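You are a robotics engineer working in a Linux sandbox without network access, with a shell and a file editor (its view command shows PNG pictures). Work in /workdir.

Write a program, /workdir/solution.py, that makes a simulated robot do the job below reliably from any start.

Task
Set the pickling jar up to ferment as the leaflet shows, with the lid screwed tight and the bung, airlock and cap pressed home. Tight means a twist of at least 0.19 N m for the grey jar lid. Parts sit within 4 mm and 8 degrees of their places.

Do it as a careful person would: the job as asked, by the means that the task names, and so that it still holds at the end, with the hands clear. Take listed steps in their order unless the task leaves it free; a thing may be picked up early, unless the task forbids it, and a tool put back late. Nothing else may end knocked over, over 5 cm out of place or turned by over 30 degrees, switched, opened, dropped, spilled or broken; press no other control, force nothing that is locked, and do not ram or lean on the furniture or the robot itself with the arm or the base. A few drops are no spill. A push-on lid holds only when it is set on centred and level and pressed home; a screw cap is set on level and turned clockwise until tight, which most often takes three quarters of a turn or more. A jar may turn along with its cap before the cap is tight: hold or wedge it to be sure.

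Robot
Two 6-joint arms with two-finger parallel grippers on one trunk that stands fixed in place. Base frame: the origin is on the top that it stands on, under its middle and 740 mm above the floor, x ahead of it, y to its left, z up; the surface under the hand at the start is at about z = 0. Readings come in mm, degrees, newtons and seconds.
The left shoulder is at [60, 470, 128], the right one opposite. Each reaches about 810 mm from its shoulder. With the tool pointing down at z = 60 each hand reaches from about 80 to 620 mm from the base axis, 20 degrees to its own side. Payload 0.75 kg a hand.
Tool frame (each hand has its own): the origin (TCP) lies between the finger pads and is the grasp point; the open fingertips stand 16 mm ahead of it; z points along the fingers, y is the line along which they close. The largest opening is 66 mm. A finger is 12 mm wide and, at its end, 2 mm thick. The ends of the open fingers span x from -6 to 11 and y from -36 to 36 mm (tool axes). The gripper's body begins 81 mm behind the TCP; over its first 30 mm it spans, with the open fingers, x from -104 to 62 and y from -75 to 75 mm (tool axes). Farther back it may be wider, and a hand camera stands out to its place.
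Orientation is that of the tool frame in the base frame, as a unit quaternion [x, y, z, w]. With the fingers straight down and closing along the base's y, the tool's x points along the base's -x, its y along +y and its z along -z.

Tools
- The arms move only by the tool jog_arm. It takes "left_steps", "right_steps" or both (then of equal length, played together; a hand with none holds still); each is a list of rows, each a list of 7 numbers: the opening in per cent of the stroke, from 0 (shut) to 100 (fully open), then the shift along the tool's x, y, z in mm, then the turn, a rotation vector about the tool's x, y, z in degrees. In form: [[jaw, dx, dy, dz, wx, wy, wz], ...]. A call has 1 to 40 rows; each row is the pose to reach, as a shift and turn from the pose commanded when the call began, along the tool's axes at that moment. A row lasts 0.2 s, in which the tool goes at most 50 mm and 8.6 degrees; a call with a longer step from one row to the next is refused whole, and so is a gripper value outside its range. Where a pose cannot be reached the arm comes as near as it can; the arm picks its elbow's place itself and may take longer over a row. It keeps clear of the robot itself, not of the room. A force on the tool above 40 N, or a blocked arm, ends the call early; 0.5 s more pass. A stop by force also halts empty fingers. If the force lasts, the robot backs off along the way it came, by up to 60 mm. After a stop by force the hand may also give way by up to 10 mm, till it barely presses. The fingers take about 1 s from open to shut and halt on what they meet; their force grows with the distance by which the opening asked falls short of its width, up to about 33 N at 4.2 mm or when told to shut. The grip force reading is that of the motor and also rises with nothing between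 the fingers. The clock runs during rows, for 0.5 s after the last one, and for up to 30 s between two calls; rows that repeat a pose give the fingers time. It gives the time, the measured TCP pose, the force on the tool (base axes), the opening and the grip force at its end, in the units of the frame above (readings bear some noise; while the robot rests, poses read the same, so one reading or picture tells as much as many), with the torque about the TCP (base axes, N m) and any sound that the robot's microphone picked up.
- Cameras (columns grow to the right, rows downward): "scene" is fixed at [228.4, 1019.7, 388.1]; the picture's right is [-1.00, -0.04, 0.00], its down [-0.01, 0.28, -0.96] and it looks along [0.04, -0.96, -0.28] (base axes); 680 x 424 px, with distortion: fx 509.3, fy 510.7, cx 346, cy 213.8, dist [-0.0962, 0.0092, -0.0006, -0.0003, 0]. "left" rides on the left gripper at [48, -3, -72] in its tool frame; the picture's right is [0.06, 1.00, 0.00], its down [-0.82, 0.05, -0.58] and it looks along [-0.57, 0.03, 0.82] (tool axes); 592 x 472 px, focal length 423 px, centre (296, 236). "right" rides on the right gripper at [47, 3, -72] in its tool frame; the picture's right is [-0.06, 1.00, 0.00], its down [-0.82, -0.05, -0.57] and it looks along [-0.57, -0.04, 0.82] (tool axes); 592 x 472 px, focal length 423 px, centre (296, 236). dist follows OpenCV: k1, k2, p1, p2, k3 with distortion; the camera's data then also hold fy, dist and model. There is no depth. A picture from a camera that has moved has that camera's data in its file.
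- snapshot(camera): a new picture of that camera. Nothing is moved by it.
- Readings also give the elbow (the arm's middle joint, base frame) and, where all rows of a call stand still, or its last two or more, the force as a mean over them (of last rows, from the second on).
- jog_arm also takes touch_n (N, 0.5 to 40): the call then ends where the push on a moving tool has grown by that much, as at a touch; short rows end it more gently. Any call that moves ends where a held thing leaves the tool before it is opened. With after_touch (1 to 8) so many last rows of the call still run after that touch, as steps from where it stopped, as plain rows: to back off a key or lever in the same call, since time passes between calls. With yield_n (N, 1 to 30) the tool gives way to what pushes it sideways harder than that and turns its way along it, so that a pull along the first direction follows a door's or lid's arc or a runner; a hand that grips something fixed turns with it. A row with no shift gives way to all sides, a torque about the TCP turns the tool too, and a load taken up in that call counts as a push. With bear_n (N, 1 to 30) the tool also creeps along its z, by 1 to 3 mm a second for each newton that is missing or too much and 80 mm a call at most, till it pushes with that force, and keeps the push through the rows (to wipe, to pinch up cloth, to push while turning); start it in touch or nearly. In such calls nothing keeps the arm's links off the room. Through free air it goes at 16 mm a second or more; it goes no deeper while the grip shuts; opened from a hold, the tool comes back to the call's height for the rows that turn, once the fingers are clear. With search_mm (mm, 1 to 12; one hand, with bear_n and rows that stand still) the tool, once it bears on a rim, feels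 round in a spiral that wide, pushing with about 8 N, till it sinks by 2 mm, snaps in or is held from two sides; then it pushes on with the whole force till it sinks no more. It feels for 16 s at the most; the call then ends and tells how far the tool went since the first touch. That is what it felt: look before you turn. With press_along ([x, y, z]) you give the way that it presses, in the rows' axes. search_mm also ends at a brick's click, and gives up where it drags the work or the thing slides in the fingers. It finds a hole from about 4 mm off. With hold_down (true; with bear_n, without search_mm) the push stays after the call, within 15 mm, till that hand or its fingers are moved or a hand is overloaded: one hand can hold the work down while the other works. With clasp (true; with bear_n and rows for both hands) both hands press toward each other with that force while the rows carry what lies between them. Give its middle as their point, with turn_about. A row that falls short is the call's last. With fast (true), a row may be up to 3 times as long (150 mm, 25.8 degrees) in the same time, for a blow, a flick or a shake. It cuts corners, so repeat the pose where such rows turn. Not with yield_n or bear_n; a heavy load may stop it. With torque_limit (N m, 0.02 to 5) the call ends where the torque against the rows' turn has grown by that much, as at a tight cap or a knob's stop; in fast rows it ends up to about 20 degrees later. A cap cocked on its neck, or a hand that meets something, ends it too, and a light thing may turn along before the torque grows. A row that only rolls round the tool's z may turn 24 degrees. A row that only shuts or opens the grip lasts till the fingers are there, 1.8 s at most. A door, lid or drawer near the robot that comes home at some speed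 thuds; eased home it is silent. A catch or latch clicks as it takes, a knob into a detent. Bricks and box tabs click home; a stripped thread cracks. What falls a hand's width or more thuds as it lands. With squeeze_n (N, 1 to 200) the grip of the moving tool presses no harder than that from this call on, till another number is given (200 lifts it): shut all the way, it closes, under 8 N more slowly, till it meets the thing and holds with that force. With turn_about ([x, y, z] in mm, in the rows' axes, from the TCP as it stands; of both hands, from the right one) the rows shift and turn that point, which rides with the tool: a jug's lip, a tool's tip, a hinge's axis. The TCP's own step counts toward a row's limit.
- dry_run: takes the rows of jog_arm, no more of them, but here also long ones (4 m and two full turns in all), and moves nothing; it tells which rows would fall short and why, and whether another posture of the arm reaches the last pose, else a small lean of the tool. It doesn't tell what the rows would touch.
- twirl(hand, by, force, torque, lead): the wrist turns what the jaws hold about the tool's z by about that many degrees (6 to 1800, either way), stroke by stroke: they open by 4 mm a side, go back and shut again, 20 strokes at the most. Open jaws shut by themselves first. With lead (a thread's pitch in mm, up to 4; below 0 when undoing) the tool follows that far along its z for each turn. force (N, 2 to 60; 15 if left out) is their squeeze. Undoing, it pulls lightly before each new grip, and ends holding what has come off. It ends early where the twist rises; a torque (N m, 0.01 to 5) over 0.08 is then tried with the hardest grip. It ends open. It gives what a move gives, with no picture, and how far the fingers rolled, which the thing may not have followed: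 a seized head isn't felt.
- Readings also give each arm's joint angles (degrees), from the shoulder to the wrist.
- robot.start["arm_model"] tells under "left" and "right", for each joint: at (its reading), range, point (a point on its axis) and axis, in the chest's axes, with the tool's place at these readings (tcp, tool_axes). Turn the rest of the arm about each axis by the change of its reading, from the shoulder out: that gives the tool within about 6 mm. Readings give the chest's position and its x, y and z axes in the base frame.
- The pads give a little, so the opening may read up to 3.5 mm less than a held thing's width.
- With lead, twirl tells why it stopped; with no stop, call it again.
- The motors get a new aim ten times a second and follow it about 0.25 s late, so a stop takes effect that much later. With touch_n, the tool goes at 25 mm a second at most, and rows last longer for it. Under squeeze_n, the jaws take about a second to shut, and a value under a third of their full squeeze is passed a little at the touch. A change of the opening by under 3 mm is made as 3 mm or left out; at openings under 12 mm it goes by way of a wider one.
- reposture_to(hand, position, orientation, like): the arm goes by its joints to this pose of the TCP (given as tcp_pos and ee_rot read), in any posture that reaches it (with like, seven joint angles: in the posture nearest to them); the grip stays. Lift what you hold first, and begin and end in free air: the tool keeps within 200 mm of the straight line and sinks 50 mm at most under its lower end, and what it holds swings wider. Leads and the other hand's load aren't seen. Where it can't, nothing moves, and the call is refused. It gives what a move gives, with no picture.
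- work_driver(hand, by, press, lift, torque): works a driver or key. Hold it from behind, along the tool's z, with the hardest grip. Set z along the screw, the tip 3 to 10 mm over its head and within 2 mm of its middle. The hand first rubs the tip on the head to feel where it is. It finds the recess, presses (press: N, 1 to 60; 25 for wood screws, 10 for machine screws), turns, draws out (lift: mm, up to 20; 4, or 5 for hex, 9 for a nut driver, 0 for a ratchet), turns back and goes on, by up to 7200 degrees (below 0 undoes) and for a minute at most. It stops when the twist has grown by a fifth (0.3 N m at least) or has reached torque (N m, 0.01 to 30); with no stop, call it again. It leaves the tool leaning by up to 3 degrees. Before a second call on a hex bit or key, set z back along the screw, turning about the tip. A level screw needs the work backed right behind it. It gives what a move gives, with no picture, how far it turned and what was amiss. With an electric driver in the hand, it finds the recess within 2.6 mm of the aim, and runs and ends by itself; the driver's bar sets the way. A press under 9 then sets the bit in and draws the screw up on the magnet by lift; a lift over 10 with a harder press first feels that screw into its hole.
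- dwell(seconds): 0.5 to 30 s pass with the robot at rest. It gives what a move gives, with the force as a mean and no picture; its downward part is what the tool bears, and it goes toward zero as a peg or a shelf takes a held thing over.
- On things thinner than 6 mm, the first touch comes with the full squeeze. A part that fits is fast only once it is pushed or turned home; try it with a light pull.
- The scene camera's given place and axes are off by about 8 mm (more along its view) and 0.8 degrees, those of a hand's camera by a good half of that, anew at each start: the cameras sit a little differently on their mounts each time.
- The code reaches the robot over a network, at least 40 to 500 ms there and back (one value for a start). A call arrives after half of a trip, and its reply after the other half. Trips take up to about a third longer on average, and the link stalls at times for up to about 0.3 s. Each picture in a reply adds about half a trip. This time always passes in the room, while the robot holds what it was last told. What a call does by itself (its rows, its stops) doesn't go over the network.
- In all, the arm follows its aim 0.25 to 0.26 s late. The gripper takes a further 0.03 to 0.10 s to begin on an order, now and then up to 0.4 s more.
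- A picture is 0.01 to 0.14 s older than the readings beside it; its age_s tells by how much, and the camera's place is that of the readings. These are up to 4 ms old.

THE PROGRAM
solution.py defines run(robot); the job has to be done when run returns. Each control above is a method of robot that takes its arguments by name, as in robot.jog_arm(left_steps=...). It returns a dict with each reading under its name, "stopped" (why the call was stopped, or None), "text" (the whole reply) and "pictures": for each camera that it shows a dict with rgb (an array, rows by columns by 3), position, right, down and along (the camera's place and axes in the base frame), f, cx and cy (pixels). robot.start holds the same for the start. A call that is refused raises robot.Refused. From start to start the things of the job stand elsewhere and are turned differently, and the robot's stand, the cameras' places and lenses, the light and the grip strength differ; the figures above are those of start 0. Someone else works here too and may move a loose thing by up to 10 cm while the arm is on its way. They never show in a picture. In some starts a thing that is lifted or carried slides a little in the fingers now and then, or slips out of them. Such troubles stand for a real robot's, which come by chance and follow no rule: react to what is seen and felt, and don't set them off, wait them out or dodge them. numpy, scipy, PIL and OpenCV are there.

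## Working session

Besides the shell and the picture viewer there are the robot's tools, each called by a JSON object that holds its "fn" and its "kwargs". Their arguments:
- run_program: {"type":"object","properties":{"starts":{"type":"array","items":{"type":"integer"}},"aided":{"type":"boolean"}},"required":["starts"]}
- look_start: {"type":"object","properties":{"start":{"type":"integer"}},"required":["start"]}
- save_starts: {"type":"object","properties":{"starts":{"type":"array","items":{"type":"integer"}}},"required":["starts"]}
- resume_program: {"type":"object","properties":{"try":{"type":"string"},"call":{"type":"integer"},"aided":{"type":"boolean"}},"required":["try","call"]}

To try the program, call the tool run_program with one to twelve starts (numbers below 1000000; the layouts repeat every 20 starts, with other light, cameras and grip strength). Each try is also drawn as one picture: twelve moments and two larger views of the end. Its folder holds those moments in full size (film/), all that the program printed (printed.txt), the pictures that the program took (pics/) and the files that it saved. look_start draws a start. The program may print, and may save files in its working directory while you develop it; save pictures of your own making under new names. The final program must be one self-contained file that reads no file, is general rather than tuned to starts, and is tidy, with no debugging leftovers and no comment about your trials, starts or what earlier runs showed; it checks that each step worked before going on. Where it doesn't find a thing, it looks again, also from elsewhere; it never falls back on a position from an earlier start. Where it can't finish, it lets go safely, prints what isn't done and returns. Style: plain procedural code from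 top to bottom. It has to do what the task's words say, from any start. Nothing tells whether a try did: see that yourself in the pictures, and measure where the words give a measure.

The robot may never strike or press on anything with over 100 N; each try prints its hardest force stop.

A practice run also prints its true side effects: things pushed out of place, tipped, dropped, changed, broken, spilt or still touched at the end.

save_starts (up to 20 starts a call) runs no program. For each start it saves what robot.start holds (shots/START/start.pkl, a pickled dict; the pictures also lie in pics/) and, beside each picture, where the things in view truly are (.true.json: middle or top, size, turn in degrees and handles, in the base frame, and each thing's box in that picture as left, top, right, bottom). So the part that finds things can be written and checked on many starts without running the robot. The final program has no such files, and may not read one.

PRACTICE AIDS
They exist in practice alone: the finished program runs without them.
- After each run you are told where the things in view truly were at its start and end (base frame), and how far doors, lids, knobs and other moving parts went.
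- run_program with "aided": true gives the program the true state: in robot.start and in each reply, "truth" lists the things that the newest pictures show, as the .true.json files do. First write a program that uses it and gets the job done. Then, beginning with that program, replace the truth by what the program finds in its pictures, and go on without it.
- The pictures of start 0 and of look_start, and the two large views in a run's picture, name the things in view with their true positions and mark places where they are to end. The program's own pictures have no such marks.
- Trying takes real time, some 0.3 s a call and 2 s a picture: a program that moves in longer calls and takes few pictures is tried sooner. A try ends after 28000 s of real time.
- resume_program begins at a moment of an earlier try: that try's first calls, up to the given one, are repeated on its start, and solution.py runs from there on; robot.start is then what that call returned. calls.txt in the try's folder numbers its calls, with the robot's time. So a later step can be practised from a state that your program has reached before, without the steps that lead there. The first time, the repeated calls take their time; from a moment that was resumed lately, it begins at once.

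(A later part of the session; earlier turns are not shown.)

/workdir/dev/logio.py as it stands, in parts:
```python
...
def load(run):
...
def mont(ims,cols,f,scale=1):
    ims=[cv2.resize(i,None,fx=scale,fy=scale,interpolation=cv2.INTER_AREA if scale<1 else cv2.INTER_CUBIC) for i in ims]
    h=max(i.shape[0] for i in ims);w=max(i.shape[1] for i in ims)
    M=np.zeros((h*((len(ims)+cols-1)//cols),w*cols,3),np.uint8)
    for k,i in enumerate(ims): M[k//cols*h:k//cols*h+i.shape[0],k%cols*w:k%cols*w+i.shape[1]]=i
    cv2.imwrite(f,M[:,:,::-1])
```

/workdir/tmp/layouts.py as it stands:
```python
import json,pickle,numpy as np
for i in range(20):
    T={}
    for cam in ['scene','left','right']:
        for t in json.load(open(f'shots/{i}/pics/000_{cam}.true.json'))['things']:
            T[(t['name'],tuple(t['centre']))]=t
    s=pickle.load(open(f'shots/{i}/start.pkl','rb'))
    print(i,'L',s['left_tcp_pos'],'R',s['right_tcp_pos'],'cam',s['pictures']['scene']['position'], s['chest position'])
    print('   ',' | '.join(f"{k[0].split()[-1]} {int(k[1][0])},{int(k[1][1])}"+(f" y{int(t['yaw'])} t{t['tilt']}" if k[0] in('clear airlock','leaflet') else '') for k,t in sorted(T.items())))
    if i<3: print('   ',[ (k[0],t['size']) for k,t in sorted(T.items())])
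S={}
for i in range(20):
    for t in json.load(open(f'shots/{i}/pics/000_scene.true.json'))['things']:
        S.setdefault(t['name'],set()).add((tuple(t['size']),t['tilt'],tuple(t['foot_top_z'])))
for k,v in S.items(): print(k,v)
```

```bash
cd /workdir; cat dev/logio.py; cat dev/fit0.py; cat dev/fit1.py; python3 tmp/layouts.py
```

```text
import pickle,cv2,numpy as np
def load(run):
    import glob
    f=glob.glob(f'/workdir/runs/{run}*/log.pkl')[0]
    L=pickle.load(open(f,'rb'));P=[];last=L[0]['reply']
    for i,e in enumerate(L):
        r=e['reply']
        if 'left_tcp_pos' in r: last=r
        for c,p in r['pictures'].items():
            p['rgb']=cv2.imdecode(p['png'],1)[:,:,::-1].copy();p['cam']=c;p['reading']=last;p['truth']=r.get('truth');p['i']=i;P.append(p)
    return L,P
def mont(ims,cols,f,scale=1):
    ims=[cv2.resize(i,None,fx=scale,fy=scale,interpolation=cv2.INTER_AREA if scale<1 else cv2.INTER_CUBIC) for i in ims]
    h=max(i.shape[0] for i in ims);w=max(i.shape[1] for i in ims)
    M=np.zeros((h*((len(ims)+cols-1)//cols),w*cols,3),np.uint8)
    for k,i in enumerate(ims): M[k//cols*h:k//cols*h+i.shape[0],k%cols*w:k%cols*w+i.shape[1]]=i
    cv2.imwrite(f,M[:,:,::-1])
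import sys;sys.path.insert(0,'/workdir/dev')
from base0 import *
from logio import *
from scipy.optimize import least_squares
# outline: closed (r,z) polygon; rings: indices of the corners used as edges; walls: index pairs
SHAPES={
'cap':dict(o=[(0,16.3),(20,16.3),(21.9,14.4),(21.9,0),(18.3,0),(18.3,12),(0,12)],rings=[1,2,3],walls=[(2,3)]),
'bung':dict(o=[(6.5,24),(14.2,24),(14.9,23.1),(14.9,12.3),(9.4,12.3),(9.4,2.5),(7.5,0),(4.9,0),(4.9,22.4)],rings=[0,2,3,8],walls=[(2,3),(4,5)]),
'lid':dict(o=[(11,50),(21.2,50),(22,49.1),(22,20),(47.7,19.2),(47.7,0),(44,0),(44,16),(10.2,16),(10.2,48.8)],rings=[2,3,4,5,9],walls=[(2,3),(4,5)]),
'collar':dict(o=[(24.5,16),(28,16),(28.7,14.9),(28.7,0),(23,0),(23,14.2)],rings=[2,3,4,5],walls=[(2,3)]),
'weight':dict(o=[(9,15),(22.9,15),(23.7,14),(23.7,0),(7.3,0),(7.3,13)],rings=[2,3,5],walls=[(2,3)]),
'plate':dict(o=[(0,36),(4.3,36),(6.3,33),(6.3,3.7),(37.6,3.7),(37.6,0),(0,0)],rings=[1,2,3,4],walls=[(2,3)]),
'float':dict(o=[(0,34),(10,34),(11,33),(11,0),(0,0)],rings=[2,3],walls=[(2,3)]),
'airlock':dict(o=[(0,74),(18,74),(18,18),(4.7,18),(4.7,2),(3,0),(0,0)],rings=[1,2,5],walls=[(1,2),(3,4)]),
'jar':dict(o=[(0,126),(43,126),(43,104),(57,86),(57,19),(60,19),(60,0),(0,0)],rings=[1,5,6],walls=[(1,2),(3,4),(5,6)]),
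}
def raster(o):
    m=np.zeros((1400,700),np.uint8);cv2.fillPoly(m,[np.round(np.array(o)*10).astype(np.int32)],1)
    m[:,:3]=m[:,3:4]
    return cv2.erode(np.pad(m,((3,0),(0,0))),np.ones((3,3),np.uint8),borderType=cv2.BORDER_REPLICATE)[3:]
def inside(S,o,a,X):
    if 'm' not in S: S['m']=raster(S['o'])
    d=X-o;z=d@a;r=np.sqrt(np.maximum((d*d).sum(-1)-z*z,0))
    ok=(z>0)&(z<139)&(r<69)
    return ok&(S['m'][np.clip(z*10,0,1399).astype(int),np.clip(r*10,0,699).astype(int)]>0)
STEP=np.r_[0.8,1.5,np.arange(2.5,40,1.5),np.arange(40,200,4)]
def contour(S,o,a,C,f=423.):
    """returns list of (i,j,t,dirvec,tangent)"""
    d=C-o;hh=d@a;e1=d-hh*a;rho=np.linalg.norm(e1);e1=e1/rho;e2=np.cross(a,e1);O=np.array(S['o'],float)
    px=f/np.linalg.norm(d)
    I=[];J=[];T=[];U=[];G=[]
    for i in S['rings']:
        n=int(np.clip(O[i,0]*px*1.5,16,120));ph=(np.arange(n)+.5)*2*np.pi/n
        u=np.outer(np.cos(ph),e1)+np.outer(np.sin(ph),e2)
        I+=[i]*n;J+=[i]*n;T+=[0]*n;U+=list(u);G+=list(np.cross(a,u))
    for i,j in S['walls']:
        c=O[i,0]/rho
        if c>=.95: continue
        n=int(np.clip(abs(O[i,1]-O[j,1])*px*rho/np.linalg.norm(d)/4,2,30))
        for s in(1,-1):
            u=c*e1+s*np.sqrt(1-c*c)*e2
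            I+=[i]*n;J+=[j]*n;T+=list((np.arange(n)+.5)/n);U+=[u]*n;G+=[a]*n
    return np.array(I),np.array(J),np.array(T),np.array(U),np.array(G)
def pts(O,o,a,I,J,T,U):
    rz=O[I]*(1-T[:,None])+O[J]*T[:,None]
    return o+U*rz[:,:1]+a*rz[:,1:]
def proj(cam,X):
    Y=(X-cam[0])@cam[1];return Y[:,:2]/Y[:,2:]*423.1+[295.5,235.5]
def visible(X,C,things):
    d=C-X;d/=np.linalg.norm(d,axis=1)[:,None];Z=X[:,None]+d[:,None]*STEP[None,:,None];v=np.ones(len(X),bool)
    for k,o,a in things: v&=~inside(SHAPES[k],o,a,Z).any(1)
    return v
def prep(p):
    im=cv2.GaussianBlur(p['rgb'].astype(np.float32),(0,0),0.7)
    p['im']=im
    m=np.zeros(im.shape[:2],np.uint8)
    for poly in FING[p['cam']]: cv2.fillPoly(m,[np.array(poly,np.int32)],1)
    p['mask']=cv2.dilate(m,np.ones((13,13),np.uint8))
FING={'right':[[(0,185),(145,144),(154,182),(55,472),(0,472)],[(592,155),(438,126),(431,167),(556,472),(592,472)]],
      'left':[[(0,183),(159,148),(164,187),(46,472),(0,472)],[(592,208),(450,168),(438,205),(530,472),(592,472)]]}
def edges(p,u,n,w):
    t=np.arange(-w-1,w+1.01,.5);tg=np.c_[-n[:,1],n[:,0]];v=0
    for s in(-1,0,1):
        xy=(u[:,None]+n[:,None]*t[None,:,None]+s*tg[:,None]).astype(np.float32)
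        v=v+cv2.remap(p['im'],xy[...,0],xy[...,1],cv2.INTER_LINEAR,borderMode=cv2.BORDER_REPLICATE)/3
    g=np.linalg.norm(v[:,2:]-v[:,:-2],axis=2);t=t[1:-1]
    pk=(g[:,1:-1]>=g[:,:-2])&(g[:,1:-1]>g[:,2:])
    sc=g[:,1:-1]*pk*np.exp(-.5*(t[1:-1]/w)**2*1.5);k=sc.argmax(1)+1;i=np.arange(len(u))
    a,b,c=g[i,k-1],g[i,k],g[i,k+1]
    off=t[k]+.25*(a-c)/np.minimum(a-2*b+c,-1e-6)
    return off,np.where(sc.max(1)>0,b,0)*8/np.sqrt(v[i,k+1].mean(1)+8)
def measure(p,cam,things,w,only=None):
    out=[]
    for ti,(k,o,a) in enumerate(things):
        if ((o-cam[0])@cam[1])[2]<40: continue
        S=SHAPES[k];I,J,T,U,G=contour(S,o,a,cam[0]);X=pts(np.array(S['o'],float),o,a,I,J,T,U)
        u=proj(cam,X);ok=(u[:,0]>4)&(u[:,0]<587)&(u[:,1]>4)&(u[:,1]<467)
        if ok.sum()<10: continue
        ok[ok]=p['mask'][u[ok,1].astype(int),u[ok,0].astype(int)]==0
        ok[ok]=visible(X[ok],cam[0],things)
        if ok.sum()<10: continue
        I,J,T,U,G,X,u=[z[ok] for z in(I,J,T,U,G,X,u)]
        tg=proj(cam,X+G*.1)-u;tg/=np.linalg.norm(tg,axis=1)[:,None];n=np.c_[-tg[:,1],tg[:,0]]
        off,g=edges(p,u,n,w)
        out.append(dict(ti=ti,k=k,I=I,J=J,T=T,U=U,n=n,um=u+n*off[:,None],w=np.clip((g-2)/10,0,1),u=u,off=off))
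    return out
def things_of(truth):
    out=[]
    for t in truth:
        k=t['name'].split()[-1]
        if k=='leaflet': continue
        c=np.array(t['centre'],float)
        if k=='airlock':
            y=np.radians(t['yaw']-90);a=np.array([np.cos(y),np.sin(y),0]);out.append((k,np.r_[c[:2],18]-37*a,a))
        else: out.append((k,np.r_[c[:2],0],np.array([0,0,1.])))
    return out
def readcam(p): return np.array(p['position']),Rot.from_matrix(np.array([p['right'],p['down'],p['along']]).T).as_matrix()
def movecam(cam,x): return cam[0]+x[:3],rv(x[3:6])@cam[1]
def boxfit(p):
    th=things_of(p['truth']);B=[t.get('box') for t in p['truth'] if t['name']!='leaflet'];c0=readcam(p)
    ph=np.linspace(0,2*np.pi,60);D=[]
    for (k,o,a),b in zip(th,B):
        if b is None: continue
        e1=np.cross(a,[.3,.5,.1]);e1/=np.linalg.norm(e1);u=np.outer(np.cos(ph),e1)+np.outer(np.sin(ph),np.cross(a,e1))
        X=np.concatenate([o+u*r+a*z for r,z in SHAPES[k]['o']]);b=np.array(b,float)
        D.append((X,b,np.array([b[0]>0,b[1]>0,b[2]<591,b[3]<471]).all()))
    def res(x):
        c=movecam(c0,x);r=[x[:3]/10,x[3:]/3]
        for X,b,m in D:
            u=proj(c,X)+.5;r.append((np.r_[u.min(0),u.max(0)]-b)*m/1.5)
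        return np.concatenate(r)
    s=least_squares(res,np.zeros(6),loss='soft_l1');return movecam(c0,s.x),s.x,np.abs(s.fun[6:]).max() if len(D) else 0,sum(d[2] for d in D)
def draw(p,M,sc=2):
    im=cv2.resize(p['rgb'],None,fx=sc,fy=sc,interpolation=cv2.INTER_CUBIC)
    for m in M:
        for u,w in zip(m['u'],m['w']): cv2.circle(im,tuple(np.round((u+.5)*sc-.5).astype(int)),1,(0,255,255) if w>.3 else (255,0,255),-1)
    return im
if __name__=='__main__':
    L,P=load('005');ims=[]
    for i,p in enumerate(P):
        if p['cam']=='scene' or not p['truth']: continue
        prep(p);c,x,e,n=boxfit(p);print(i-3,p['cam'],x,round(e,1),n,joints(p['reading'],p['cam']))
        if i-3 in(0,3,8,20): ims.append(draw(p,measure(p,c,things_of(p['truth']),3),1.5))
    mont(ims,2,'tmp/a.png')
import sys;sys.path.insert(0,'/workdir/dev')
from fit0 import *
def coarse(p,cam,th,rad=30):
    M=measure(p,cam,th,2)
    if not M: return cam
    u=np.concatenate([m['u'] for m in M]);n=np.concatenate([m['n'] for m in M])
    im=cv2.GaussianBlur(p['im'],(0,0),1.5);gx=cv2.Sobel(im,-1,1,0)/8;gy=cv2.Sobel(im,-1,0,1)/8;gx[p['mask']>0]=0;gy[p['mask']>0]=0
    s=np.arange(-rad,rad+1,2);D=np.stack(np.meshgrid(s,s),-1).reshape(-1,2)
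    xy=np.round(u[None]+D[:,None]).astype(int);x=np.clip(xy[...,0],0,591);y=np.clip(xy[...,1],0,471)
    g=np.linalg.norm(gx[y,x]*n[None,:,:1]+gy[y,x]*n[None,:,1:],axis=2);sc=np.minimum(g,8).mean(1);d=D[sc.argmax()]
    return cam[0],cam[1]@Rot.from_rotvec([d[1]/423,-d[0]/423,0]).as_matrix()
def resid(M,cam,th,shapes=None):
    R=[];W=[]
    for m in M:
        k,o,a=th[m['ti']];O=np.array(SHAPES[k]['o'],float) if shapes is None else shapes[k]
        R.append(((proj(cam,pts(O,o,a,m['I'],m['J'],m['T'],m['U']))-m['um'])*m['n']).sum(1));W.append(m['w']*(.3 if k=='jar' else 1))
    return np.concatenate(R),np.concatenate(W)
def refine(p,cam,th,ws=(8,5,3,2,2),prior=(6,2)):
    c0=readcam(p)
    for w in ws:
        M=measure(p,cam,th,w)
        if not M: return cam,M
        def res(x):
            c=movecam(cam,x);r,W=resid(M,c,th);s=w/4
            return np.r_[np.sign(r)*np.sqrt(W*s*s*np.log1p((r/s)**2))/s,(c[0]-c0[0])/prior[0],logR(c[1]@c0[1].T)/prior[1]]
        cam=movecam(cam,least_squares(res,np.zeros(6),max_nfev=10).x)
    return cam,M
if __name__=='__main__':
    RUN=sys.argv[1];L,P=load(RUN);P=[p for p in P if p['cam']!='scene' and p['truth']]
    for p in P:
        prep(p);p['th']=things_of(p['truth']);c=coarse(p,readcam(p),p['th'],40);p['c'],p['M']=refine(p,c,p['th'])
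    P=[p for i,p in enumerate(P) if (RUN!='005' or i-2 not in(13,)) and p['M']]
    # bundle: shapes + things + cams
    sh0={k:np.array(S['o'],float) for k,S in SHAPES.items()}
    keys={}
    for p in P:
        p['ids']=[keys.setdefault((k,tuple(o.round(0))),len(keys)) for k,o,a in p['th']]
    dth=np.zeros((len(keys),3));sh={k:v.copy() for k,v in sh0.items()}
    def cur(p,dth): return [(k,o+[dth[i,0],dth[i,1],0]-(37*(Rz(dth[i,2])@a-a) if k=='airlock' else 0),Rz(dth[i,2])@a) for (k,o,a),i in zip(p['th'],p['ids'])]
    free=[(k,i,c) for k,S in SHAPES.items() for i in sorted(set(S['rings'])|{z for w in S['walls'] for z in w}) for c in(0,1) if not(c==1 and S['o'][i][1]==0)]
    for it,w in enumerate((5,4,3,3,2,2,1.5,1.5)):
        for p in P: p['M']=measure(p,p['c'],cur(p,dth),w)
        nT=dth.size;nS=len(free);N=nT+nS+6*len(P);H=np.zeros((N,N));b=np.zeros(N)
        for pi,p in enumerate(P):
            r,W=resid(p['M'],p['c'],cur(p,dth),sh);W=W/(1+(r/(w/4))**2)/4;Jm=np.zeros((len(r),N));e=1e-3
            for i in set(p['ids'][m['ti']] for m in p['M']):
                for c in range(3):
                    d=dth.copy();d[i,c]+=e;Jm[:,3*i+c]=(resid(p['M'],p['c'],cur(p,d),sh)[0]-r)/e
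            ks={m['k'] for m in p['M']}
            for fi,(k,i,c) in enumerate(free):
                if k in ks:
                    sh[k][i,c]+=e;Jm[:,nT+fi]=(resid(p['M'],p['c'],cur(p,dth),sh)[0]-r)/e;sh[k][i,c]-=e
            for c in range(6):
                x=np.zeros(6);x[c]=e;Jm[:,nT+nS+6*pi+c]=(resid(p['M'],movecam(p['c'],x),cur(p,dth),sh)[0]-r)/e
            H+=Jm.T@(Jm*W[:,None])*10;b+=Jm.T@(W*r)*10
            c0=readcam(p);x=np.r_[p['c'][0]-c0[0],logR(p['c'][1]@c0[1].T)];s=np.array([8,8,8,3,3,3.]);ii=nT+nS+6*pi+np.arange(6);H[ii,ii]+=1/s**2;b[ii]+=x/s**2
        s=np.tile([.3,.3,2],len(keys));ii=np.arange(nT);H[ii,ii]+=1/s**2;b[ii]+=dth.ravel()/s**2
        for fi,(k,i,c) in enumerate(free):
            s=1.5;H[nT+fi,nT+fi]+=1/s**2;b[nT+fi]+=(sh[k][i,c]-sh0[k][i,c])/s**2
        for k,S in SHAPES.items():
            for i,j in S['walls']:
                a_,b_=nT+free.index((k,i,0)),nT+free.index((k,j,0));v=np.zeros(N);v[a_]=1;v[b_]=-1;H+=np.outer(v,v)*100;b+=v*100*(sh[k][i,0]-sh[k][j,0])
        x=-np.linalg.solve(H,b);dth+=x[:nT].reshape(-1,3)
        for fi,(k,i,c) in enumerate(free): sh[k][i,c]+=x[nT+fi]
        for k in sh: SHAPES[k]['o']=[tuple(z) for z in sh[k]];SHAPES[k].pop('m',None)
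        for pi,p in enumerate(P): p['c']=movecam(p['c'],x[nT+nS+6*pi:][:6])
    sd=np.sqrt(np.diag(np.linalg.inv(H)))
    for k,S in SHAPES.items(): print(k,[(i,*np.round(sh[k][i],1).tolist()) for i in sorted({f[1] for f in free if f[0]==k})])
    print(dth.T)
    out=[]
    for pi,p in enumerate(P):
        c0=readcam(p);q=joints(p['reading'],p['cam']);Z=Rz(q[0]).T;r,W=resid(p['M'],p['c'],cur(p,dth),sh)
        if len(sys.argv)>2: print(p['cam'][0],q.round(0),'dp',Z@(p['c'][0]-c0[0]),'dw',Z@logR(p['c'][1]@c0[1].T),'sd',sd[nT+nS+6*pi:][:6].max().round(2),'med',np.median(np.abs(r[W>.2])).round(2))
        out.append(dict(i=p['i'],med=np.median(np.abs(r[W>.2])),h=p['cam'],reading=p['reading'],c0=c0,c=p['c'],sd=sd[nT+nS+6*pi:][:6]))
    pickle.dump(out,open(f'tmp/cams{RUN}.pkl','wb'));sys.exit()
    def crop(i,x,y,w=110):
        p=P[i+2 if i<13 else i+1];return draw(p,measure(p,p['c'],cur(p,dth),2),3)[3*(y-w):3*(y+w),3*(x-w):3*(x+w)]
    mont([crop(3,310,165,140),crop(0,315,185,140),crop(10,300,215,140),crop(22,310,210,140)],2,'tmp/a.png')
0 L [328.1, 259.8, 275.6] R [282.6, -66.7, 269.0] cam [ 228.4 1019.7  388.1] [0.1, -0.2, 127.7]
    float 359,82 | airlock 307,20 y-46 t90 | collar 406,259 | lid 514,-74 | leaflet 630,323 y-94 t0 | bung 367,-273 | jar 193,-58 | cap 265,-244 | weight 184,353 | weight 385,418 | plate 176,158
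    [('blue float', [22.0, 22.0, 34.0]), ('clear airlock', [36.0, 36.0, 74.0]), ('green batch collar', [57.0, 58.0, 16.0]), ('grey jar lid', [96.0, 96.0, 50.0]), ('leaflet', [420.0, 193.0, 265.0]), ('orange rubber bung', [30.0, 30.0, 24.0]), ('pickling jar', [120.0, 120.0, 126.0]), ('red airlock cap', [44.0, 44.0, 16.0]), ('stoneware weight', [47.0, 47.0, 15.0]), ('stoneware weight', [47.0, 47.0, 15.0]), ('white press plate', [75.0, 75.0, 36.0])]
1 L [342.1, 241.6, 271.1] R [340.6, -98.4, 248.4] cam [-475.4 -630.7  385.4] [-0.0, 0.0, 128.0]
    float 77,-216 | airlock 212,-155 y-104 t90 | collar 214,248 | lid 367,2 | leaflet 559,314 y-91 t0 | bung 221,-300 | jar 166,-29 | cap 469,-114 | weight 64,198 | weight 203,380 | plate 261,130
    [('blue float', [22.0, 22.0, 34.0]), ('clear airlock', [36.0, 36.0, 74.0]), ('green batch collar', [57.0, 58.0, 16.0]), ('grey jar lid', [96.0, 96.0, 50.0]), ('leaflet', [420.0, 193.0, 265.0]), ('orange rubber bung', [30.0, 30.0, 24.0]), ('pickling jar', [120.0, 120.0, 126.0]), ('red airlock cap', [44.0, 44.0, 16.0]), ('stoneware weight', [47.0, 47.0, 15.0]), ('stoneware weight', [47.0, 47.0, 15.0]), ('white press plate', [75.0, 75.0, 36.0])]
2 L [325.2, 262.6, 249.6] R [287.7, -38.3, 247.1] cam [-776.9 -425.3  393.2] [-0.0, -0.1, 128.0]
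    float 194,-37 | airlock 506,191 y160 t90 | collar 280,213 | lid 484,-5 | leaflet 539,473 y-103 t0 | bung 363,-166 | jar 309,3 | cap 369,135 | weight 265,414 | weight 349,422 | plate 110,148
    [('blue float', [22.0, 22.0, 34.0]), ('clear airlock', [36.0, 36.0, 74.0]), ('green batch collar', [57.0, 58.0, 16.0]), ('grey jar lid', [96.0, 96.0, 50.0]), ('leaflet', [420.0, 193.0, 265.0]), ('orange rubber bung', [30.0, 30.0, 24.0]), ('pickling jar', [120.0, 120.0, 126.0]), ('red airlock cap', [44.0, 44.0, 16.0]), ('stoneware weight', [47.0, 47.0, 15.0]), ('stoneware weight', [47.0, 47.0, 15.0]), ('white press plate', [75.0, 75.0, 36.0])]
3 L [345.6, 79.4, 247.0] R [314.9, -162.0, 248.7] cam [ 73.6 974.6 427.3] [-0.1, -0.1, 128.0]
    float 241,-357 | airlock 200,-237 y31 t90 | collar 220,382 | lid 326,-276 | leaflet 574,315 y-91 t0 | bung 288,72 | jar 141,-3 | cap 346,3 | weight 327,246 | weight 494,7 | plate 198,187
4 L [328.8, 131.6, 248.4] R [323.1, -146.2, 273.9] cam [-700.4 -670.5  713.6] [0.1, 0.2, 128.0]
    float 574,-166 | airlock 241,-313 y-77 t90 | collar 188,60 | lid 165,-142 | leaflet 610,252 y-103 t0 | bung 468,-299 | jar 344,35 | cap 483,-42 | weight 287,203 | weight 407,209 | plate 234,376
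5 L [317.0, 157.4, 248.6] R [327.0, -135.7, 248.2] cam [-314.1 -569.   455.6] [0.0, 0.0, 128.0]
    float 305,-178 | airlock 123,47 y-26 t90 | collar 418,186 | lid 396,-77 | leaflet 597,254 y-91 t0 | bung 279,-100 | jar 162,-132 | cap 408,38 | weight 31,99 | weight 271,272 | plate 237,83
6 L [339.4, 102.4, 247.9] R [314.1, -164.6, 248.3] cam [-343.5 -503.1  515.8] [0.2, -0.1, 127.9]
    float 329,-92 | airlock 244,85 y-33 t90 | collar 349,125 | lid 154,-117 | leaflet 611,357 y-90 t0 | bung 275,-167 | jar 584,-114 | cap 375,-16 | weight 450,222 | weight 493,86 | plate 218,232
7 L [288.9, 204.9, 311.0] R [338.0, -106.8, 247.9] cam [-249.2 -628.6  556.7] [0.3, 0.1, 128.0]
    float 183,-316 | airlock 512,52 y-56 t90 | collar 339,271 | lid 152,-214 | leaflet 547,343 y-84 t0 | bung 491,-233 | jar 266,-40 | cap 452,-38 | weight 172,243 | weight 363,386 | plate 218,137
8 L [326.1, 263.0, 287.8] R [348.4, -63.7, 246.5] cam [-394.3 -533.6  528.8] [0.0, 0.1, 127.9]
    float 114,64 | airlock 141,-246 y25 t90 | collar 279,-10 | lid 518,48 | leaflet 603,407 y-91 t0 | bung 454,-122 | jar 329,168 | cap 237,-177 | weight 106,290 | weight 265,352 | plate 112,155
9 L [330.9, 256.8, 272.6] R [286.0, -50.0, 287.1] cam [ 112.8 1007.5  565.8] [-0.0, 0.2, 128.0]
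    float 569,72 | airlock 503,-66 y169 t90 | collar 463,391 | lid 178,-265 | leaflet 640,394 y-89 t0 | bung 284,-103 | jar 300,46 | cap 349,-214 | weight 398,261 | weight 436,97 | plate 298,202
10 L [300.3, 470.5, 325.5] R [251.8, -334.0, 372.1] cam [-222.4 1232.8  648.7] [-0.0, -0.0, 128.0]
    float 298,-112 | airlock 490,-395 y59 t90 | collar 284,-206 | lid 498,-125 | bung 323,-279 | jar 102,-219 | cap 502,-272 | weight 375,114 | weight 462,105 | plate 248,-5
11 L [271.4, 102.5, 293.9] R [321.9, -148.5, 249.4] cam [-390.8 -582.5  392.2] [-0.1, -0.0, 127.9]
    float 256,-225 | airlock 193,70 y-18 t90 | collar 456,-33 | lid 398,-267 | bung 158,-208 | jar 157,-80 | cap 608,-151 | weight 186,259 | weight 476,160 | plate 326,31
12 L [323.1, 146.4, 248.7] R [327.2, -136.3, 248.6] cam [-356.2  646.7  437.7] [0.1, -0.1, 127.9]
    float 449,-69 | airlock 473,18 y134 t90 | collar 289,245 | lid 183,-211 | leaflet 598,172 y-86 t0 | bung 584,-296 | jar 277,-4 | cap 528,-169 | weight 238,138 | weight 346,126 | plate 403,256
13 L [270.9, 105.0, 284.2] R [266.0, -116.0, 296.8] cam [-397.5  843.1  584.5] [0.1, -0.1, 128.1]
    float 306,-354 | airlock 178,-273 y69 t90 | collar 362,95 | lid 158,-149 | leaflet 552,343 y-90 t0 | bung 22,-268 | jar 151,33 | cap 411,-242 | weight 24,240 | weight 267,299 | plate 155,230
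14 L [313.5, 165.9, 248.8] R [336.4, -111.1, 247.0] cam [-302.6 -658.7  585.1] [0.2, 0.0, 127.9]
    float 186,-297 | airlock 350,-29 y-22 t90 | collar 151,28 | lid 158,-175 | leaflet 596,350 y-88 t0 | bung 470,82 | jar 296,101 | cap 261,-71 | weight 113,207 | weight 441,265 | plate 338,379
15 L [281.1, 216.2, 289.9] R [281.9, -69.7, 292.1] cam [-369.8 -637.4  405.8] [0.1, 0.1, 128.0]
    float 547,-96 | airlock 306,43 y-92 t90 | collar 255,304 | lid 285,-316 | leaflet 591,316 y-92 t0 | bung 102,-38 | jar 407,117 | cap 275,-167 | weight 213,77 | weight 256,390 | plate 183,189
16 L [341.6, 96.0, 269.1] R [318.4, -155.7, 248.9] cam [228.  995.3 533. ] [0.1, -0.2, 128.1]
    float 535,-16 | airlock 447,-320 y100 t90 | collar 475,214 | lid 178,-193 | leaflet 649,326 y-93 t0 | bung 321,-194 | jar 324,17 | cap 405,-371 | weight 141,141 | weight 202,277 | plate 311,211
17 L [302.4, 184.6, 249.3] R [333.5, -119.0, 248.1] cam [-504.1 -616.8  551.6] [0.1, 0.1, 128.0]
    float 514,-113 | airlock 398,-311 y-27 t90 | collar 505,90 | lid 200,-65 | leaflet 533,422 y-89 t0 | bung 358,-49 | jar 330,99 | cap 455,-366 | weight 59,211 | weight 333,320 | plate 145,105
18 L [289.4, 21.7, 246.3] R [311.1, -279.8, 305.7] cam [-646.9  950.8  475.6] [-0.2, -0.0, 128.1]
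    float 418,-82 | airlock 427,-211 y-40 t90 | collar 178,115 | lid 399,-415 | leaflet 528,230 y-91 t0 | bung 24,-240 | jar 138,-85 | cap 184,-323 | weight 332,-93 | weight 346,39 | plate 233,224
19 L [255.4, 332.0, 345.7] R [290.2, -12.0, 249.4] cam [-345.8 -455.1  545.7] [-0.1, -0.2, 128.1]
    float 578,20 | airlock 147,-106 y141 t90 | collar 256,373 | lid 252,-16 | leaflet 575,501 y-89 t0 | bung 195,-180 | jar 367,137 | cap 444,-257 | weight 181,103 | weight 359,273 | plate 223,208
pickling jar {((120.0, 120.0, 126.0), 0, (0.0, 126.0))}
white press plate {((75.0, 75.0, 36.0), 0, (0.0, 36.0))}
stoneware weight {((47.0, 47.0, 15.0), 0, (0.0, 15.0))}
green batch collar {((57.0, 58.0, 16.0), 0, (0.0, 16.0))}
blue float {((22.0, 22.0, 34.0), 0, (0.0, 34.0))}
grey jar lid {((96.0, 96.0, 50.0), 0, (0.0, 50.0))}
orange rubber bung {((30.0, 30.0, 24.0), 0, (0.0, 24.0))}
clear airlock {((36.0, 36.0, 74.0), 90, (-7.0, 43.0)), ((36.0, 36.0, 74.0), 90, (0.0, 36.0))}
red airlock cap {((44.0, 44.0, 16.0), 0, (0.0, 17.0))}
leaflet {((420.0, 193.0, 265.0), 0, (0.0, 265.0))}
```

{"fn": "run_program", "kwargs": {"starts": [28,30,31,32,33,34,35,36,37,38,39], "aided": true}}

```text
start 28: the program ran to its end; ended at 22 s after 19 calls; force stops 0; side effects: none; picture: runs/008_start28/film.png
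truly, at the start (base frame, mm): pickling jar middle [329.0, 168.0, 63.0], turned 155.0 degrees; stoneware weight middle [106.0, 290.0, 8.0], turned -62.0 degrees; stoneware weight middle [265.0, 352.0, 8.0], turned -149.0 degrees; green batch collar middle [279.0, -10.0, 8.0], turned -65.0 degrees; blue float middle [114.0, 64.0, 17.0], turned 36.0 degrees; grey jar lid middle [518.0, 48.0, 25.0], turned -137.0 degrees; orange rubber bung middle [454.0, -122.0, 12.0], turned -109.0 degrees; clear airlock middle [141.0, -246.0, 18.0], turned 25.0 degrees; red airlock cap middle [237.0, -177.0, 8.0], turned -24.0 degrees; leaflet middle [603.0, 407.0, 133.0], turned -91.0 degrees
truly, at the end (base frame, mm): pickling jar middle [329.0, 168.0, 63.0], turned 155.0 degrees; white press plate middle [112.0, 155.0, 18.0], turned -106.0 degrees; stoneware weight middle [106.0, 290.0, 8.0], turned -62.0 degrees; stoneware weight middle [265.0, 352.0, 8.0], turned -149.0 degrees; green batch collar middle [279.0, -10.0, 8.0], turned -65.0 degrees; blue float middle [114.0, 64.0, 17.0], turned 36.0 degrees; grey jar lid middle [518.0, 48.0, 25.0], turned -137.0 degrees; orange rubber bung middle [454.0, -122.0, 12.0], turned -109.0 degrees; clear airlock middle [141.0, -246.0, 18.0], turned 25.0 degrees; red airlock cap middle [237.0, -177.0, 8.0], turned -24.0 degrees; leaflet middle [603.0, 407.0, 133.0], turned -91.0 degrees
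45.534465312957764

start 30: the program ran to its end; ended at 42 s after 41 calls; force stops 0; side effects: none; picture: runs/008_start30/film.png
truly, at the start (base frame, mm): pickling jar middle [102.0, -219.0, 63.0], turned -12.0 degrees; white press plate middle [248.0, -5.0, 18.0], turned 115.0 degrees; stoneware weight middle [375.0, 114.0, 8.0], turned 28.0 degrees; stoneware weight middle [462.0, 105.0, 8.0], turned 56.0 degrees; green batch collar middle [284.0, -206.0, 8.0], turned -116.0 degrees; blue float middle [298.0, -112.0, 17.0], turned -135.0 degrees; grey jar lid middle [498.0, -125.0, 25.0], turned 124.0 degrees; orange rubber bung middle [323.0, -279.0, 12.0], turned 3.0 degrees; clear airlock middle [490.0, -395.0, 18.0], turned 59.0 degrees; red airlock cap middle [502.0, -272.0, 8.0], turned 118.0 degrees; leaflet middle [642.0, 228.0, 133.0], turned -91.0 degrees
truly, at the end (base frame, mm): pickling jar middle [102.0, -219.0, 63.0], turned -12.0 degrees; white press plate middle [248.0, -5.0, 18.0], turned 115.0 degrees; stoneware weight middle [375.0, 114.0, 8.0], turned 28.0 degrees; stoneware weight middle [462.0, 105.0, 8.0], turned 56.0 degrees; green batch collar middle [284.0, -206.0, 8.0], turned -116.0 degrees; blue float middle [298.0, -112.0, 17.0], turned -135.0 degrees; grey jar lid middle [498.0, -125.0, 25.0], turned 124.0 degrees; orange rubber bung middle [323.0, -279.0, 12.0], turned 3.0 degrees; clear airlock middle [490.0, -395.0, 18.0], turned 59.0 degrees; red airlock cap middle [502.0, -272.0, 8.0], turned 118.0 degrees; leaflet middle [642.0, 228.0, 133.0], turned -91.0 degrees
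clock: 41.1
left_tcp_pos: [251.4, 196.3, 240.3]
left_ee_rot: [0.348, 0.937, 0.01, -0.01]
left_contact_force: [4.6, -5.2, 2.6]
left_ft_torque: [0.13, 0.02, 0.01]
left_opening: 65.9
left_gripper_force: 0.1
left_joint angles: [55.2, -3.8, 0.0, 92.1, -0.2, 93.3, 14.5]
left_elbow: [83.0, 436.9, 431.0]
right_tcp_pos: [269.2, -101.7, 2 2.0166616439819336
clock: 41.9
left_tcp_pos: [260.4, 207.8, 245.1]
left_ee_rot: [0.341, 0.94, 0.012, -0.019]
left_contact_force: [0.3, -0.5, -3.5]
left_ft_torque: [-0.1, -0.12, 0.04]
left_opening: 65.9
left_gripper_force: 0.0
left_joint angles: [52.6, -3.8, 0.0, 91.3, 0.0, 95.1, 12.7]
left_elbow: [84.1, 439.1, 431.1]
right_tcp_pos: [269.3, -101.7, 1.1516902446746826
79.63711094856262

start 31: the program ran to its end; ended at 20 s after 19 calls; force stops 0; side effects: none; picture: runs/008_start31/film.png
truly, at the start (base frame, mm): pickling jar middle [157.0, -80.0, 63.0], turned 75.0 degrees; white press plate middle [326.0, 31.0, 18.0], turned -64.0 degrees; stoneware weight middle [186.0, 259.0, 8.0], turned 126.0 degrees; stoneware weight middle [476.0, 160.0, 8.0], turned -83.0 degrees; green batch collar middle [456.0, -33.0, 8.0], turned 46.0 degrees; blue float middle [256.0, -225.0, 17.0], turned -29.0 degrees; grey jar lid middle [398.0, -267.0, 25.0], turned 106.0 degrees; clear airlock middle [193.0, 70.0, 18.0], turned -18.0 degrees; red airlock cap middle [608.0, -151.0, 8.0], turned 157.0 degrees; leaflet middle [649.0, 331.0, 133.0], turned -90.0 degrees
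truly, at the end (base frame, mm): pickling jar middle [157.0, -80.0, 63.0], turned 75.0 degrees; white press plate middle [326.0, 31.0, 18.0], turned -64.0 degrees; stoneware weight middle [186.0, 259.0, 8.0], turned 126.0 degrees; stoneware weight middle [476.0, 160.0, 8.0], turned -83.0 degrees; green batch collar middle [456.0, -33.0, 8.0], turned 46.0 degrees; blue float middle [256.0, -225.0, 17.0], turned -29.0 degrees; grey jar lid middle [398.0, -267.0, 25.0], turned 106.0 degrees; orange rubber bung middle [158.0, -208.0, 12.0], turned 18.0 degrees; clear airlock middle [193.0, 70.0, 18.0], turned -18.0 degrees; red airlock cap middle [608.0, -151.0, 8.0], turned 157.0 degrees; leaflet middle [649.0, 331.0, 133.0], turned -90.0 degrees
41.97270369529724

start 32: the program ran to its end; ended at 22 s after 19 calls; force stops 0; side effects: none; picture: runs/008_start32/film.png
truly, at the start (base frame, mm): pickling jar middle [277.0, -4.0, 63.0], turned -21.0 degrees; white press plate middle [403.0, 256.0, 18.0], turned -123.0 degrees; stoneware weight middle [238.0, 138.0, 8.0], turned -23.0 degrees; stoneware weight middle [346.0, 126.0, 8.0], turned 8.0 degrees; green batch collar middle [289.0, 245.0, 8.0], turned -24.0 degrees; blue float middle [449.0, -69.0, 17.0], turned -125.0 degrees; grey jar lid middle [183.0, -211.0, 25.0], turned 78.0 degrees; orange rubber bung middle [584.0, -296.0, 12.0], turned -74.0 degrees; clear airlock middle [473.0, 18.0, 18.0], turned 134.0 degrees; red airlock cap middle [528.0, -169.0, 8.0], turned -168.0 degrees; leaflet middle [598.0, 172.0, 133.0], turned -86.0 degrees
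truly, at the end (base frame, mm): pickling jar middle [277.0, -4.0, 63.0], turned -21.0 degrees; white press plate middle [403.0, 256.0, 18.0], turned -123.0 degrees; stoneware weight middle [238.0, 138.0, 8.0], turned -23.0 degrees; stoneware weight middle [346.0, 126.0, 8.0], turned 8.0 degrees; green batch collar middle [289.0, 245.0, 8.0], turned -24.0 degrees; blue float middle [449.0, -69.0, 17.0], turned -125.0 degrees; grey jar lid middle [183.0, -211.0, 25.0], turned 78.0 degrees; orange rubber bung middle [584.0, -296.0, 12.0], turned -74.0 degrees; clear airlock middle [473.0, 18.0, 18.0], turned 134.0 degrees; red airlock cap middle [528.0, -169.0, 8.0], turned -168.0 degrees; leaflet middle [598.0, 172.0, 133.0], turned -86.0 degrees
43.20139718055725

start 33: the program ran to its end; ended at 21 s after 19 calls; force stops 0; side effects: none; picture: runs/008_start33/film.png
truly, at the start (base frame, mm): pickling jar middle [151.0, 33.0, 63.0], turned 155.0 degrees; white press plate middle [155.0, 230.0, 18.0], turned 168.0 degrees; stoneware weight middle [24.0, 240.0, 8.0], turned 117.0 degrees; green batch collar middle [362.0, 95.0, 8.0], turned -21.0 degrees; blue float middle [306.0, -354.0, 17.0], turned 171.0 degrees; grey jar lid middle [158.0, -149.0, 25.0], turned -95.0 degrees; orange rubber bung middle [22.0, -268.0, 12.0], turned -43.0 degrees; clear airlock middle [178.0, -273.0, 18.0], turned 69.0 degrees; red airlock cap middle [411.0, -242.0, 8.0], turned -70.0 degrees; leaflet middle [552.0, 343.0, 133.0], turned -90.0 degrees
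truly, at the end (base frame, mm): pickling jar middle [151.0, 33.0, 63.0], turned 155.0 degrees; white press plate middle [155.0, 230.0, 18.0], turned 168.0 degrees; stoneware weight middle [24.0, 240.0, 8.0], turned 117.0 degrees; stoneware weight middle [267.0, 299.0, 8.0], turned 114.0 degrees; green batch collar middle [362.0, 95.0, 8.0], turned -21.0 degrees; blue float middle [306.0, -354.0, 17.0], turned 171.0 degrees; grey jar lid middle [158.0, -149.0, 25.0], turned -95.0 degrees; orange rubber bung middle [22.0, -268.0, 12.0], turned -43.0 degrees; clear airlock middle [178.0, -273.0, 18.0], turned 69.0 degrees; red airlock cap middle [411.0, -242.0, 8.0], turned -70.0 degrees; leaflet middle [552.0, 343.0, 133.0], turned -90.0 degrees
42.35165858268738

start 34: the program ran to its end; ended at 24 s after 19 calls; force stops 0; side effects: none; picture: runs/008_start34/film.png
truly, at the start (base frame, mm): pickling jar middle [296.0, 101.0, 63.0], turned -159.0 degrees; white press plate middle [338.0, 379.0, 18.0], turned 152.0 degrees; stoneware weight middle [113.0, 207.0, 8.0], turned -41.0 degrees; stoneware weight middle [441.0, 265.0, 8.0], turned -53.0 degrees; green batch collar middle [151.0, 28.0, 8.0], turned -19.0 degrees; grey jar lid middle [158.0, -175.0, 25.0], turned 31.0 degrees; orange rubber bung middle [470.0, 82.0, 12.0], turned 165.0 degrees; clear airlock middle [350.0, -29.0, 18.0], turned -22.0 degrees; red airlock cap middle [261.0, -71.0, 8.0], turned 1.0 degrees; leaflet middle [596.0, 350.0, 133.0], turned -88.0 degrees
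truly, at the end (base frame, mm): pickling jar middle [296.0, 101.0, 63.0], turned -159.0 degrees; white press plate middle [338.0, 379.0, 18.0], turned 152.0 degrees; stoneware weight middle [113.0, 207.0, 8.0], turned -41.0 degrees; stoneware weight middle [441.0, 265.0, 8.0], turned -53.0 degrees; green batch collar middle [151.0, 28.0, 8.0], turned -19.0 degrees; blue float middle [186.0, -297.0, 17.0], turned -39.0 degrees; grey jar lid middle [158.0, -175.0, 25.0], turned 31.0 degrees; orange rubber bung middle [470.0, 82.0, 12.0], turned 165.0 degrees; clear airlock middle [350.0, -29.0, 18.0], turned -22.0 degrees; red airlock cap middle [261.0, -71.0, 8.0], turned 1.0 degrees; leaflet middle [596.0, 350.0, 133.0], turned -88.0 degrees
40.87839365005493

start 35: the program ran to its end; ended at 23 s after 19 calls; force stops 0; side effects: none; picture: runs/008_start35/film.png
truly, at the start (base frame, mm): pickling jar middle [407.0, 117.0, 63.0], turned 93.0 degrees; white press plate middle [183.0, 189.0, 18.0], turned 69.0 degrees; stoneware weight middle [213.0, 77.0, 8.0], turned 154.0 degrees; stoneware weight middle [256.0, 390.0, 8.0], turned -21.0 degrees; green batch collar middle [255.0, 304.0, 8.0], turned 6.0 degrees; blue float middle [547.0, -96.0, 17.0], turned 34.0 degrees; grey jar lid middle [285.0, -316.0, 25.0], turned -138.0 degrees; orange rubber bung middle [102.0, -38.0, 12.0], turned -148.0 degrees; clear airlock middle [306.0, 43.0, 18.0], turned -92.0 degrees; red airlock cap middle [275.0, -167.0, 8.0], turned -138.0 degrees; leaflet middle [591.0, 316.0, 133.0], turned -92.0 degrees
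truly, at the end (base frame, mm): pickling jar middle [407.0, 117.0, 63.0], turned 93.0 degrees; white press plate middle [183.0, 189.0, 18.0], turned 69.0 degrees; stoneware weight middle [213.0, 77.0, 8.0], turned 154.0 degrees; stoneware weight middle [256.0, 390.0, 8.0], turned -21.0 degrees; green batch collar middle [255.0, 304.0, 8.0], turned 6.0 degrees; blue float middle [547.0, -96.0, 17.0], turned 34.0 degrees; grey jar lid middle [285.0, -316.0, 25.0], turned -138.0 degrees; orange rubber bung middle [102.0, -38.0, 12.0], turned -148.0 degrees; clear airlock middle [306.0, 43.0, 18.0], turned -92.0 degrees; red airlock cap middle [275.0, -167.0, 8.0], turned -138.0 degrees; leaflet middle [591.0, 316.0, 133.0], turned -92.0 degrees
43.73517608642578

start 36: the program ran to its end; ended at 19 s after 19 calls; force stops 0; side effects: none; picture: runs/008_start36/film.png
truly, at the start (base frame, mm): pickling jar middle [324.0, 17.0, 63.0], turned 12.0 degrees; white press plate middle [311.0, 211.0, 18.0], turned -122.0 degrees; stoneware weight middle [202.0, 277.0, 8.0], turned 147.0 degrees; green batch collar middle [475.0, 214.0, 8.0], turned 30.0 degrees; blue float middle [535.0, -16.0, 17.0], turned 165.0 degrees; grey jar lid middle [178.0, -193.0, 25.0], turned 7.0 degrees; orange rubber bung middle [321.0, -194.0, 12.0], turned 6.0 degrees; clear airlock middle [447.0, -320.0, 18.0], turned 100.0 degrees; red airlock cap middle [405.0, -371.0, 8.0], turned 144.0 degrees; leaflet middle [649.0, 326.0, 133.0], turned -93.0 degrees
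truly, at the end (base frame, mm): pickling jar middle [324.0, 17.0, 63.0], turned 12.0 degrees; white press plate middle [311.0, 211.0, 18.0], turned -122.0 degrees; stoneware weight middle [141.0, 141.0, 8.0], turned 128.0 degrees; stoneware weight middle [202.0, 277.0, 8.0], turned 147.0 degrees; green batch collar middle [475.0, 214.0, 8.0], turned 30.0 degrees; blue float middle [535.0, -16.0, 17.0], turned 165.0 degrees; grey jar lid middle [178.0, -193.0, 25.0], turned 7.0 degrees; orange rubber bung middle [321.0, -194.0, 12.0], turned 6.0 degrees; clear airlock middle [447.0, -320.0, 18.0], turned 100.0 degrees; red airlock cap middle [405.0, -371.0, 8.0], turned 144.0 degrees; leaflet middle [649.0, 326.0, 133.0], turned -93.0 degrees
39.46484732627869

start 37: the program ran to its end; ended at 21 s after 19 calls; force stops 0; side effects: none; picture: runs/008_start37/film.png
truly, at the start (base frame, mm): pickling jar middle [330.0, 99.0, 63.0], turned -163.0 degrees; white press plate middle [145.0, 105.0, 18.0], turned 178.0 degrees; stoneware weight middle [59.0, 211.0, 8.0], turned 17.0 degrees; stoneware weight middle [333.0, 320.0, 8.0], turned 172.0 degrees; green batch collar middle [505.0, 90.0, 8.0], turned -49.0 degrees; blue float middle [514.0, -113.0, 17.0], turned -104.0 degrees; grey jar lid middle [200.0, -65.0, 25.0], turned 97.0 degrees; orange rubber bung middle [358.0, -49.0, 12.0], turned -76.0 degrees; clear airlock middle [397.0, -311.0, 18.0], turned -27.0 degrees; red airlock cap middle [455.0, -366.0, 8.0], turned 27.0 degrees; leaflet middle [533.0, 421.0, 133.0], turned -89.0 degrees
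truly, at the end (base frame, mm): pickling jar middle [330.0, 99.0, 63.0], turned -163.0 degrees; white press plate middle [145.0, 105.0, 18.0], turned 178.0 degrees; stoneware weight middle [59.0, 211.0, 8.0], turned 17.0 degrees; stoneware weight middle [333.0, 320.0, 8.0], turned 172.0 degrees; green batch collar middle [505.0, 90.0, 8.0], turned -49.0 degrees; blue float middle [514.0, -113.0, 17.0], turned -104.0 degrees; grey jar lid middle [200.0, -65.0, 25.0], turned 97.0 degrees; orange rubber bung middle [358.0, -49.0, 12.0], turned -76.0 degrees; clear airlock middle [397.0, -311.0, 18.0], turned -27.0 degrees; red airlock cap middle [455.0, -366.0, 8.0], turned 27.0 degrees; leaflet middle [533.0, 421.0, 133.0], turned -89.0 degrees
37.890249490737915

start 38: the program ran to its end; ended at 29 s after 19 calls; force stops 0; side effects: none; picture: runs/008_start38/film.png
truly, at the start (base frame, mm): pickling jar middle [138.0, -85.0, 63.0], turned -154.0 degrees; white press plate middle [233.0, 224.0, 18.0], turned -90.0 degrees; stoneware weight middle [346.0, 39.0, 8.0], turned 169.0 degrees; stoneware weight middle [332.0, -93.0, 8.0], turned -41.0 degrees; green batch collar middle [178.0, 115.0, 8.0], turned -155.0 degrees; blue float middle [418.0, -82.0, 17.0], turned -130.0 degrees; grey jar lid middle [399.0, -415.0, 25.0], turned -110.0 degrees; orange rubber bung middle [24.0, -240.0, 12.0], turned 25.0 degrees; clear airlock middle [427.0, -211.0, 18.0], turned -40.0 degrees; red airlock cap middle [184.0, -323.0, 8.0], turned 132.0 degrees; leaflet middle [528.0, 230.0, 133.0], turned -91.0 degrees
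truly, at the end (base frame, mm): pickling jar middle [138.0, -85.0, 63.0], turned -154.0 degrees; white press plate middle [233.0, 224.0, 18.0], turned -90.0 degrees; stoneware weight middle [346.0, 39.0, 8.0], turned 169.0 degrees; stoneware weight middle [332.0, -93.0, 8.0], turned -41.0 degrees; green batch collar middle [178.0, 115.0, 8.0], turned -155.0 degrees; blue float middle [418.0, -82.0, 17.0], turned -130.0 degrees; grey jar lid middle [399.0, -415.0, 25.0], turned -110.0 degrees; orange rubber bung middle [24.0, -240.0, 12.0], turned 25.0 degrees; clear airlock middle [427.0, -211.0, 18.0], turned -40.0 degrees; red airlock cap middle [184.0, -323.0, 8.0], turned 132.0 degrees; leaflet middle [528.0, 230.0, 133.0], turned -91.0 degrees
55.75264644622803

start 39: the program ran to its end; ended at 41 s after 41 calls; force stops 0; side effects: none; picture: runs/008_start39/film.png
truly, at the start (base frame, mm): pickling jar middle [367.0, 137.0, 63.0], turned -76.0 degrees; white press plate middle [223.0, 208.0, 18.0], turned 82.0 degrees; stoneware weight middle [359.0, 273.0, 8.0], turned -13.0 degrees; stoneware weight middle [181.0, 103.0, 8.0], turned 106.0 degrees; green batch collar middle [256.0, 373.0, 8.0], turned 97.0 degrees; blue float middle [578.0, 20.0, 17.0], turned -113.0 degrees; grey jar lid middle [252.0, -16.0, 25.0], turned 88.0 degrees; orange rubber bung middle [195.0, -180.0, 12.0], turned -34.0 degrees; clear airlock middle [147.0, -106.0, 18.0], turned 141.0 degrees; red airlock cap middle [444.0, -257.0, 8.0], turned 165.0 degrees; leaflet middle [575.0, 501.0, 133.0], turned -89.0 degrees
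truly, at the end (base frame, mm): pickling jar middle [367.0, 137.0, 63.0], turned -76.0 degrees; white press plate middle [223.0, 208.0, 18.0], turned 82.0 degrees; stoneware weight middle [359.0, 273.0, 8.0], turned -13.0 degrees; stoneware weight middle [181.0, 103.0, 8.0], turned 106.0 degrees; green batch collar middle [256.0, 373.0, 8.0], turned 97.0 degrees; blue float middle [578.0, 20.0, 17.0], turned -113.0 degrees; grey jar lid middle [252.0, -16.0, 25.0], turned 88.0 degrees; orange rubber bung middle [195.0, -180.0, 12.0], turned -34.0 degrees; clear airlock middle [147.0, -106.0, 18.0], turned 141.0 degrees; red airlock cap middle [444.0, -257.0, 8.0], turned 165.0 degrees
clock: 40.3
left_tcp_pos: [251.9, 196.5, 239.3]
left_ee_rot: [0.345, 0.938, 0.011, -0.015]
left_contact_force: [3.7, -5.7, 2.6]
left_ft_torque: [0.17, 0.09, 0.03]
left_opening: 66.1
left_gripper_force: 0.1
left_joint angles: [55.0, -3.4, 0.0, 91.8, 0.0, 93.8, 14.5]
left_elbow: [84.0, 436.0, 431.0]
right_tcp_pos: [269.3, -102.1,  1.7334375381469727
clock: 41.1
left_tcp_pos: [260.7, 206.9, 245.2]
left_ee_rot: [0.341, 0.94, 0.012, -0.018]
left_contact_force: [0.6, -0.7, -3.7]
left_ft_torque: [-0.13, -0.11, 0.0]
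left_opening: 66.1
left_gripper_force: 0.0
left_joint angles: [52.7, -3.7, 0.0, 91.2, 0.0, 95.1, 12.7]
left_elbow: [84.0, 438.1, 431.1]
right_tcp_pos: [269.4, -102.1, 0.9494011402130127
76.58403658866882
```

View /workdir/start0/pics/000_scene.png

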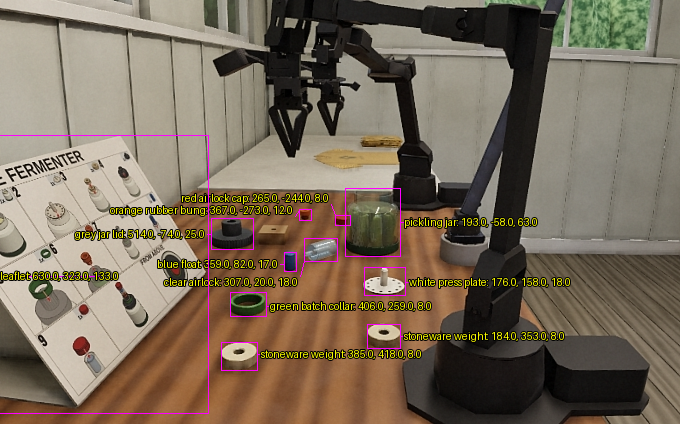

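```bash
cd /workdir; cat > tmp/v1.py <<'E'
import sys;sys.path.insert(0,'dev')
from logio import *
L,P=load('008_start36')
mont([p['rgb'] for p in P[3:15]],4,'tmp/a.png',0.75)
L,P=load('005')
mont([p['rgb'] for p in P[3:27]],6,'tmp/b.png',0.5)
E
python3 tmp/v1.py
```

```text
(no output)
```

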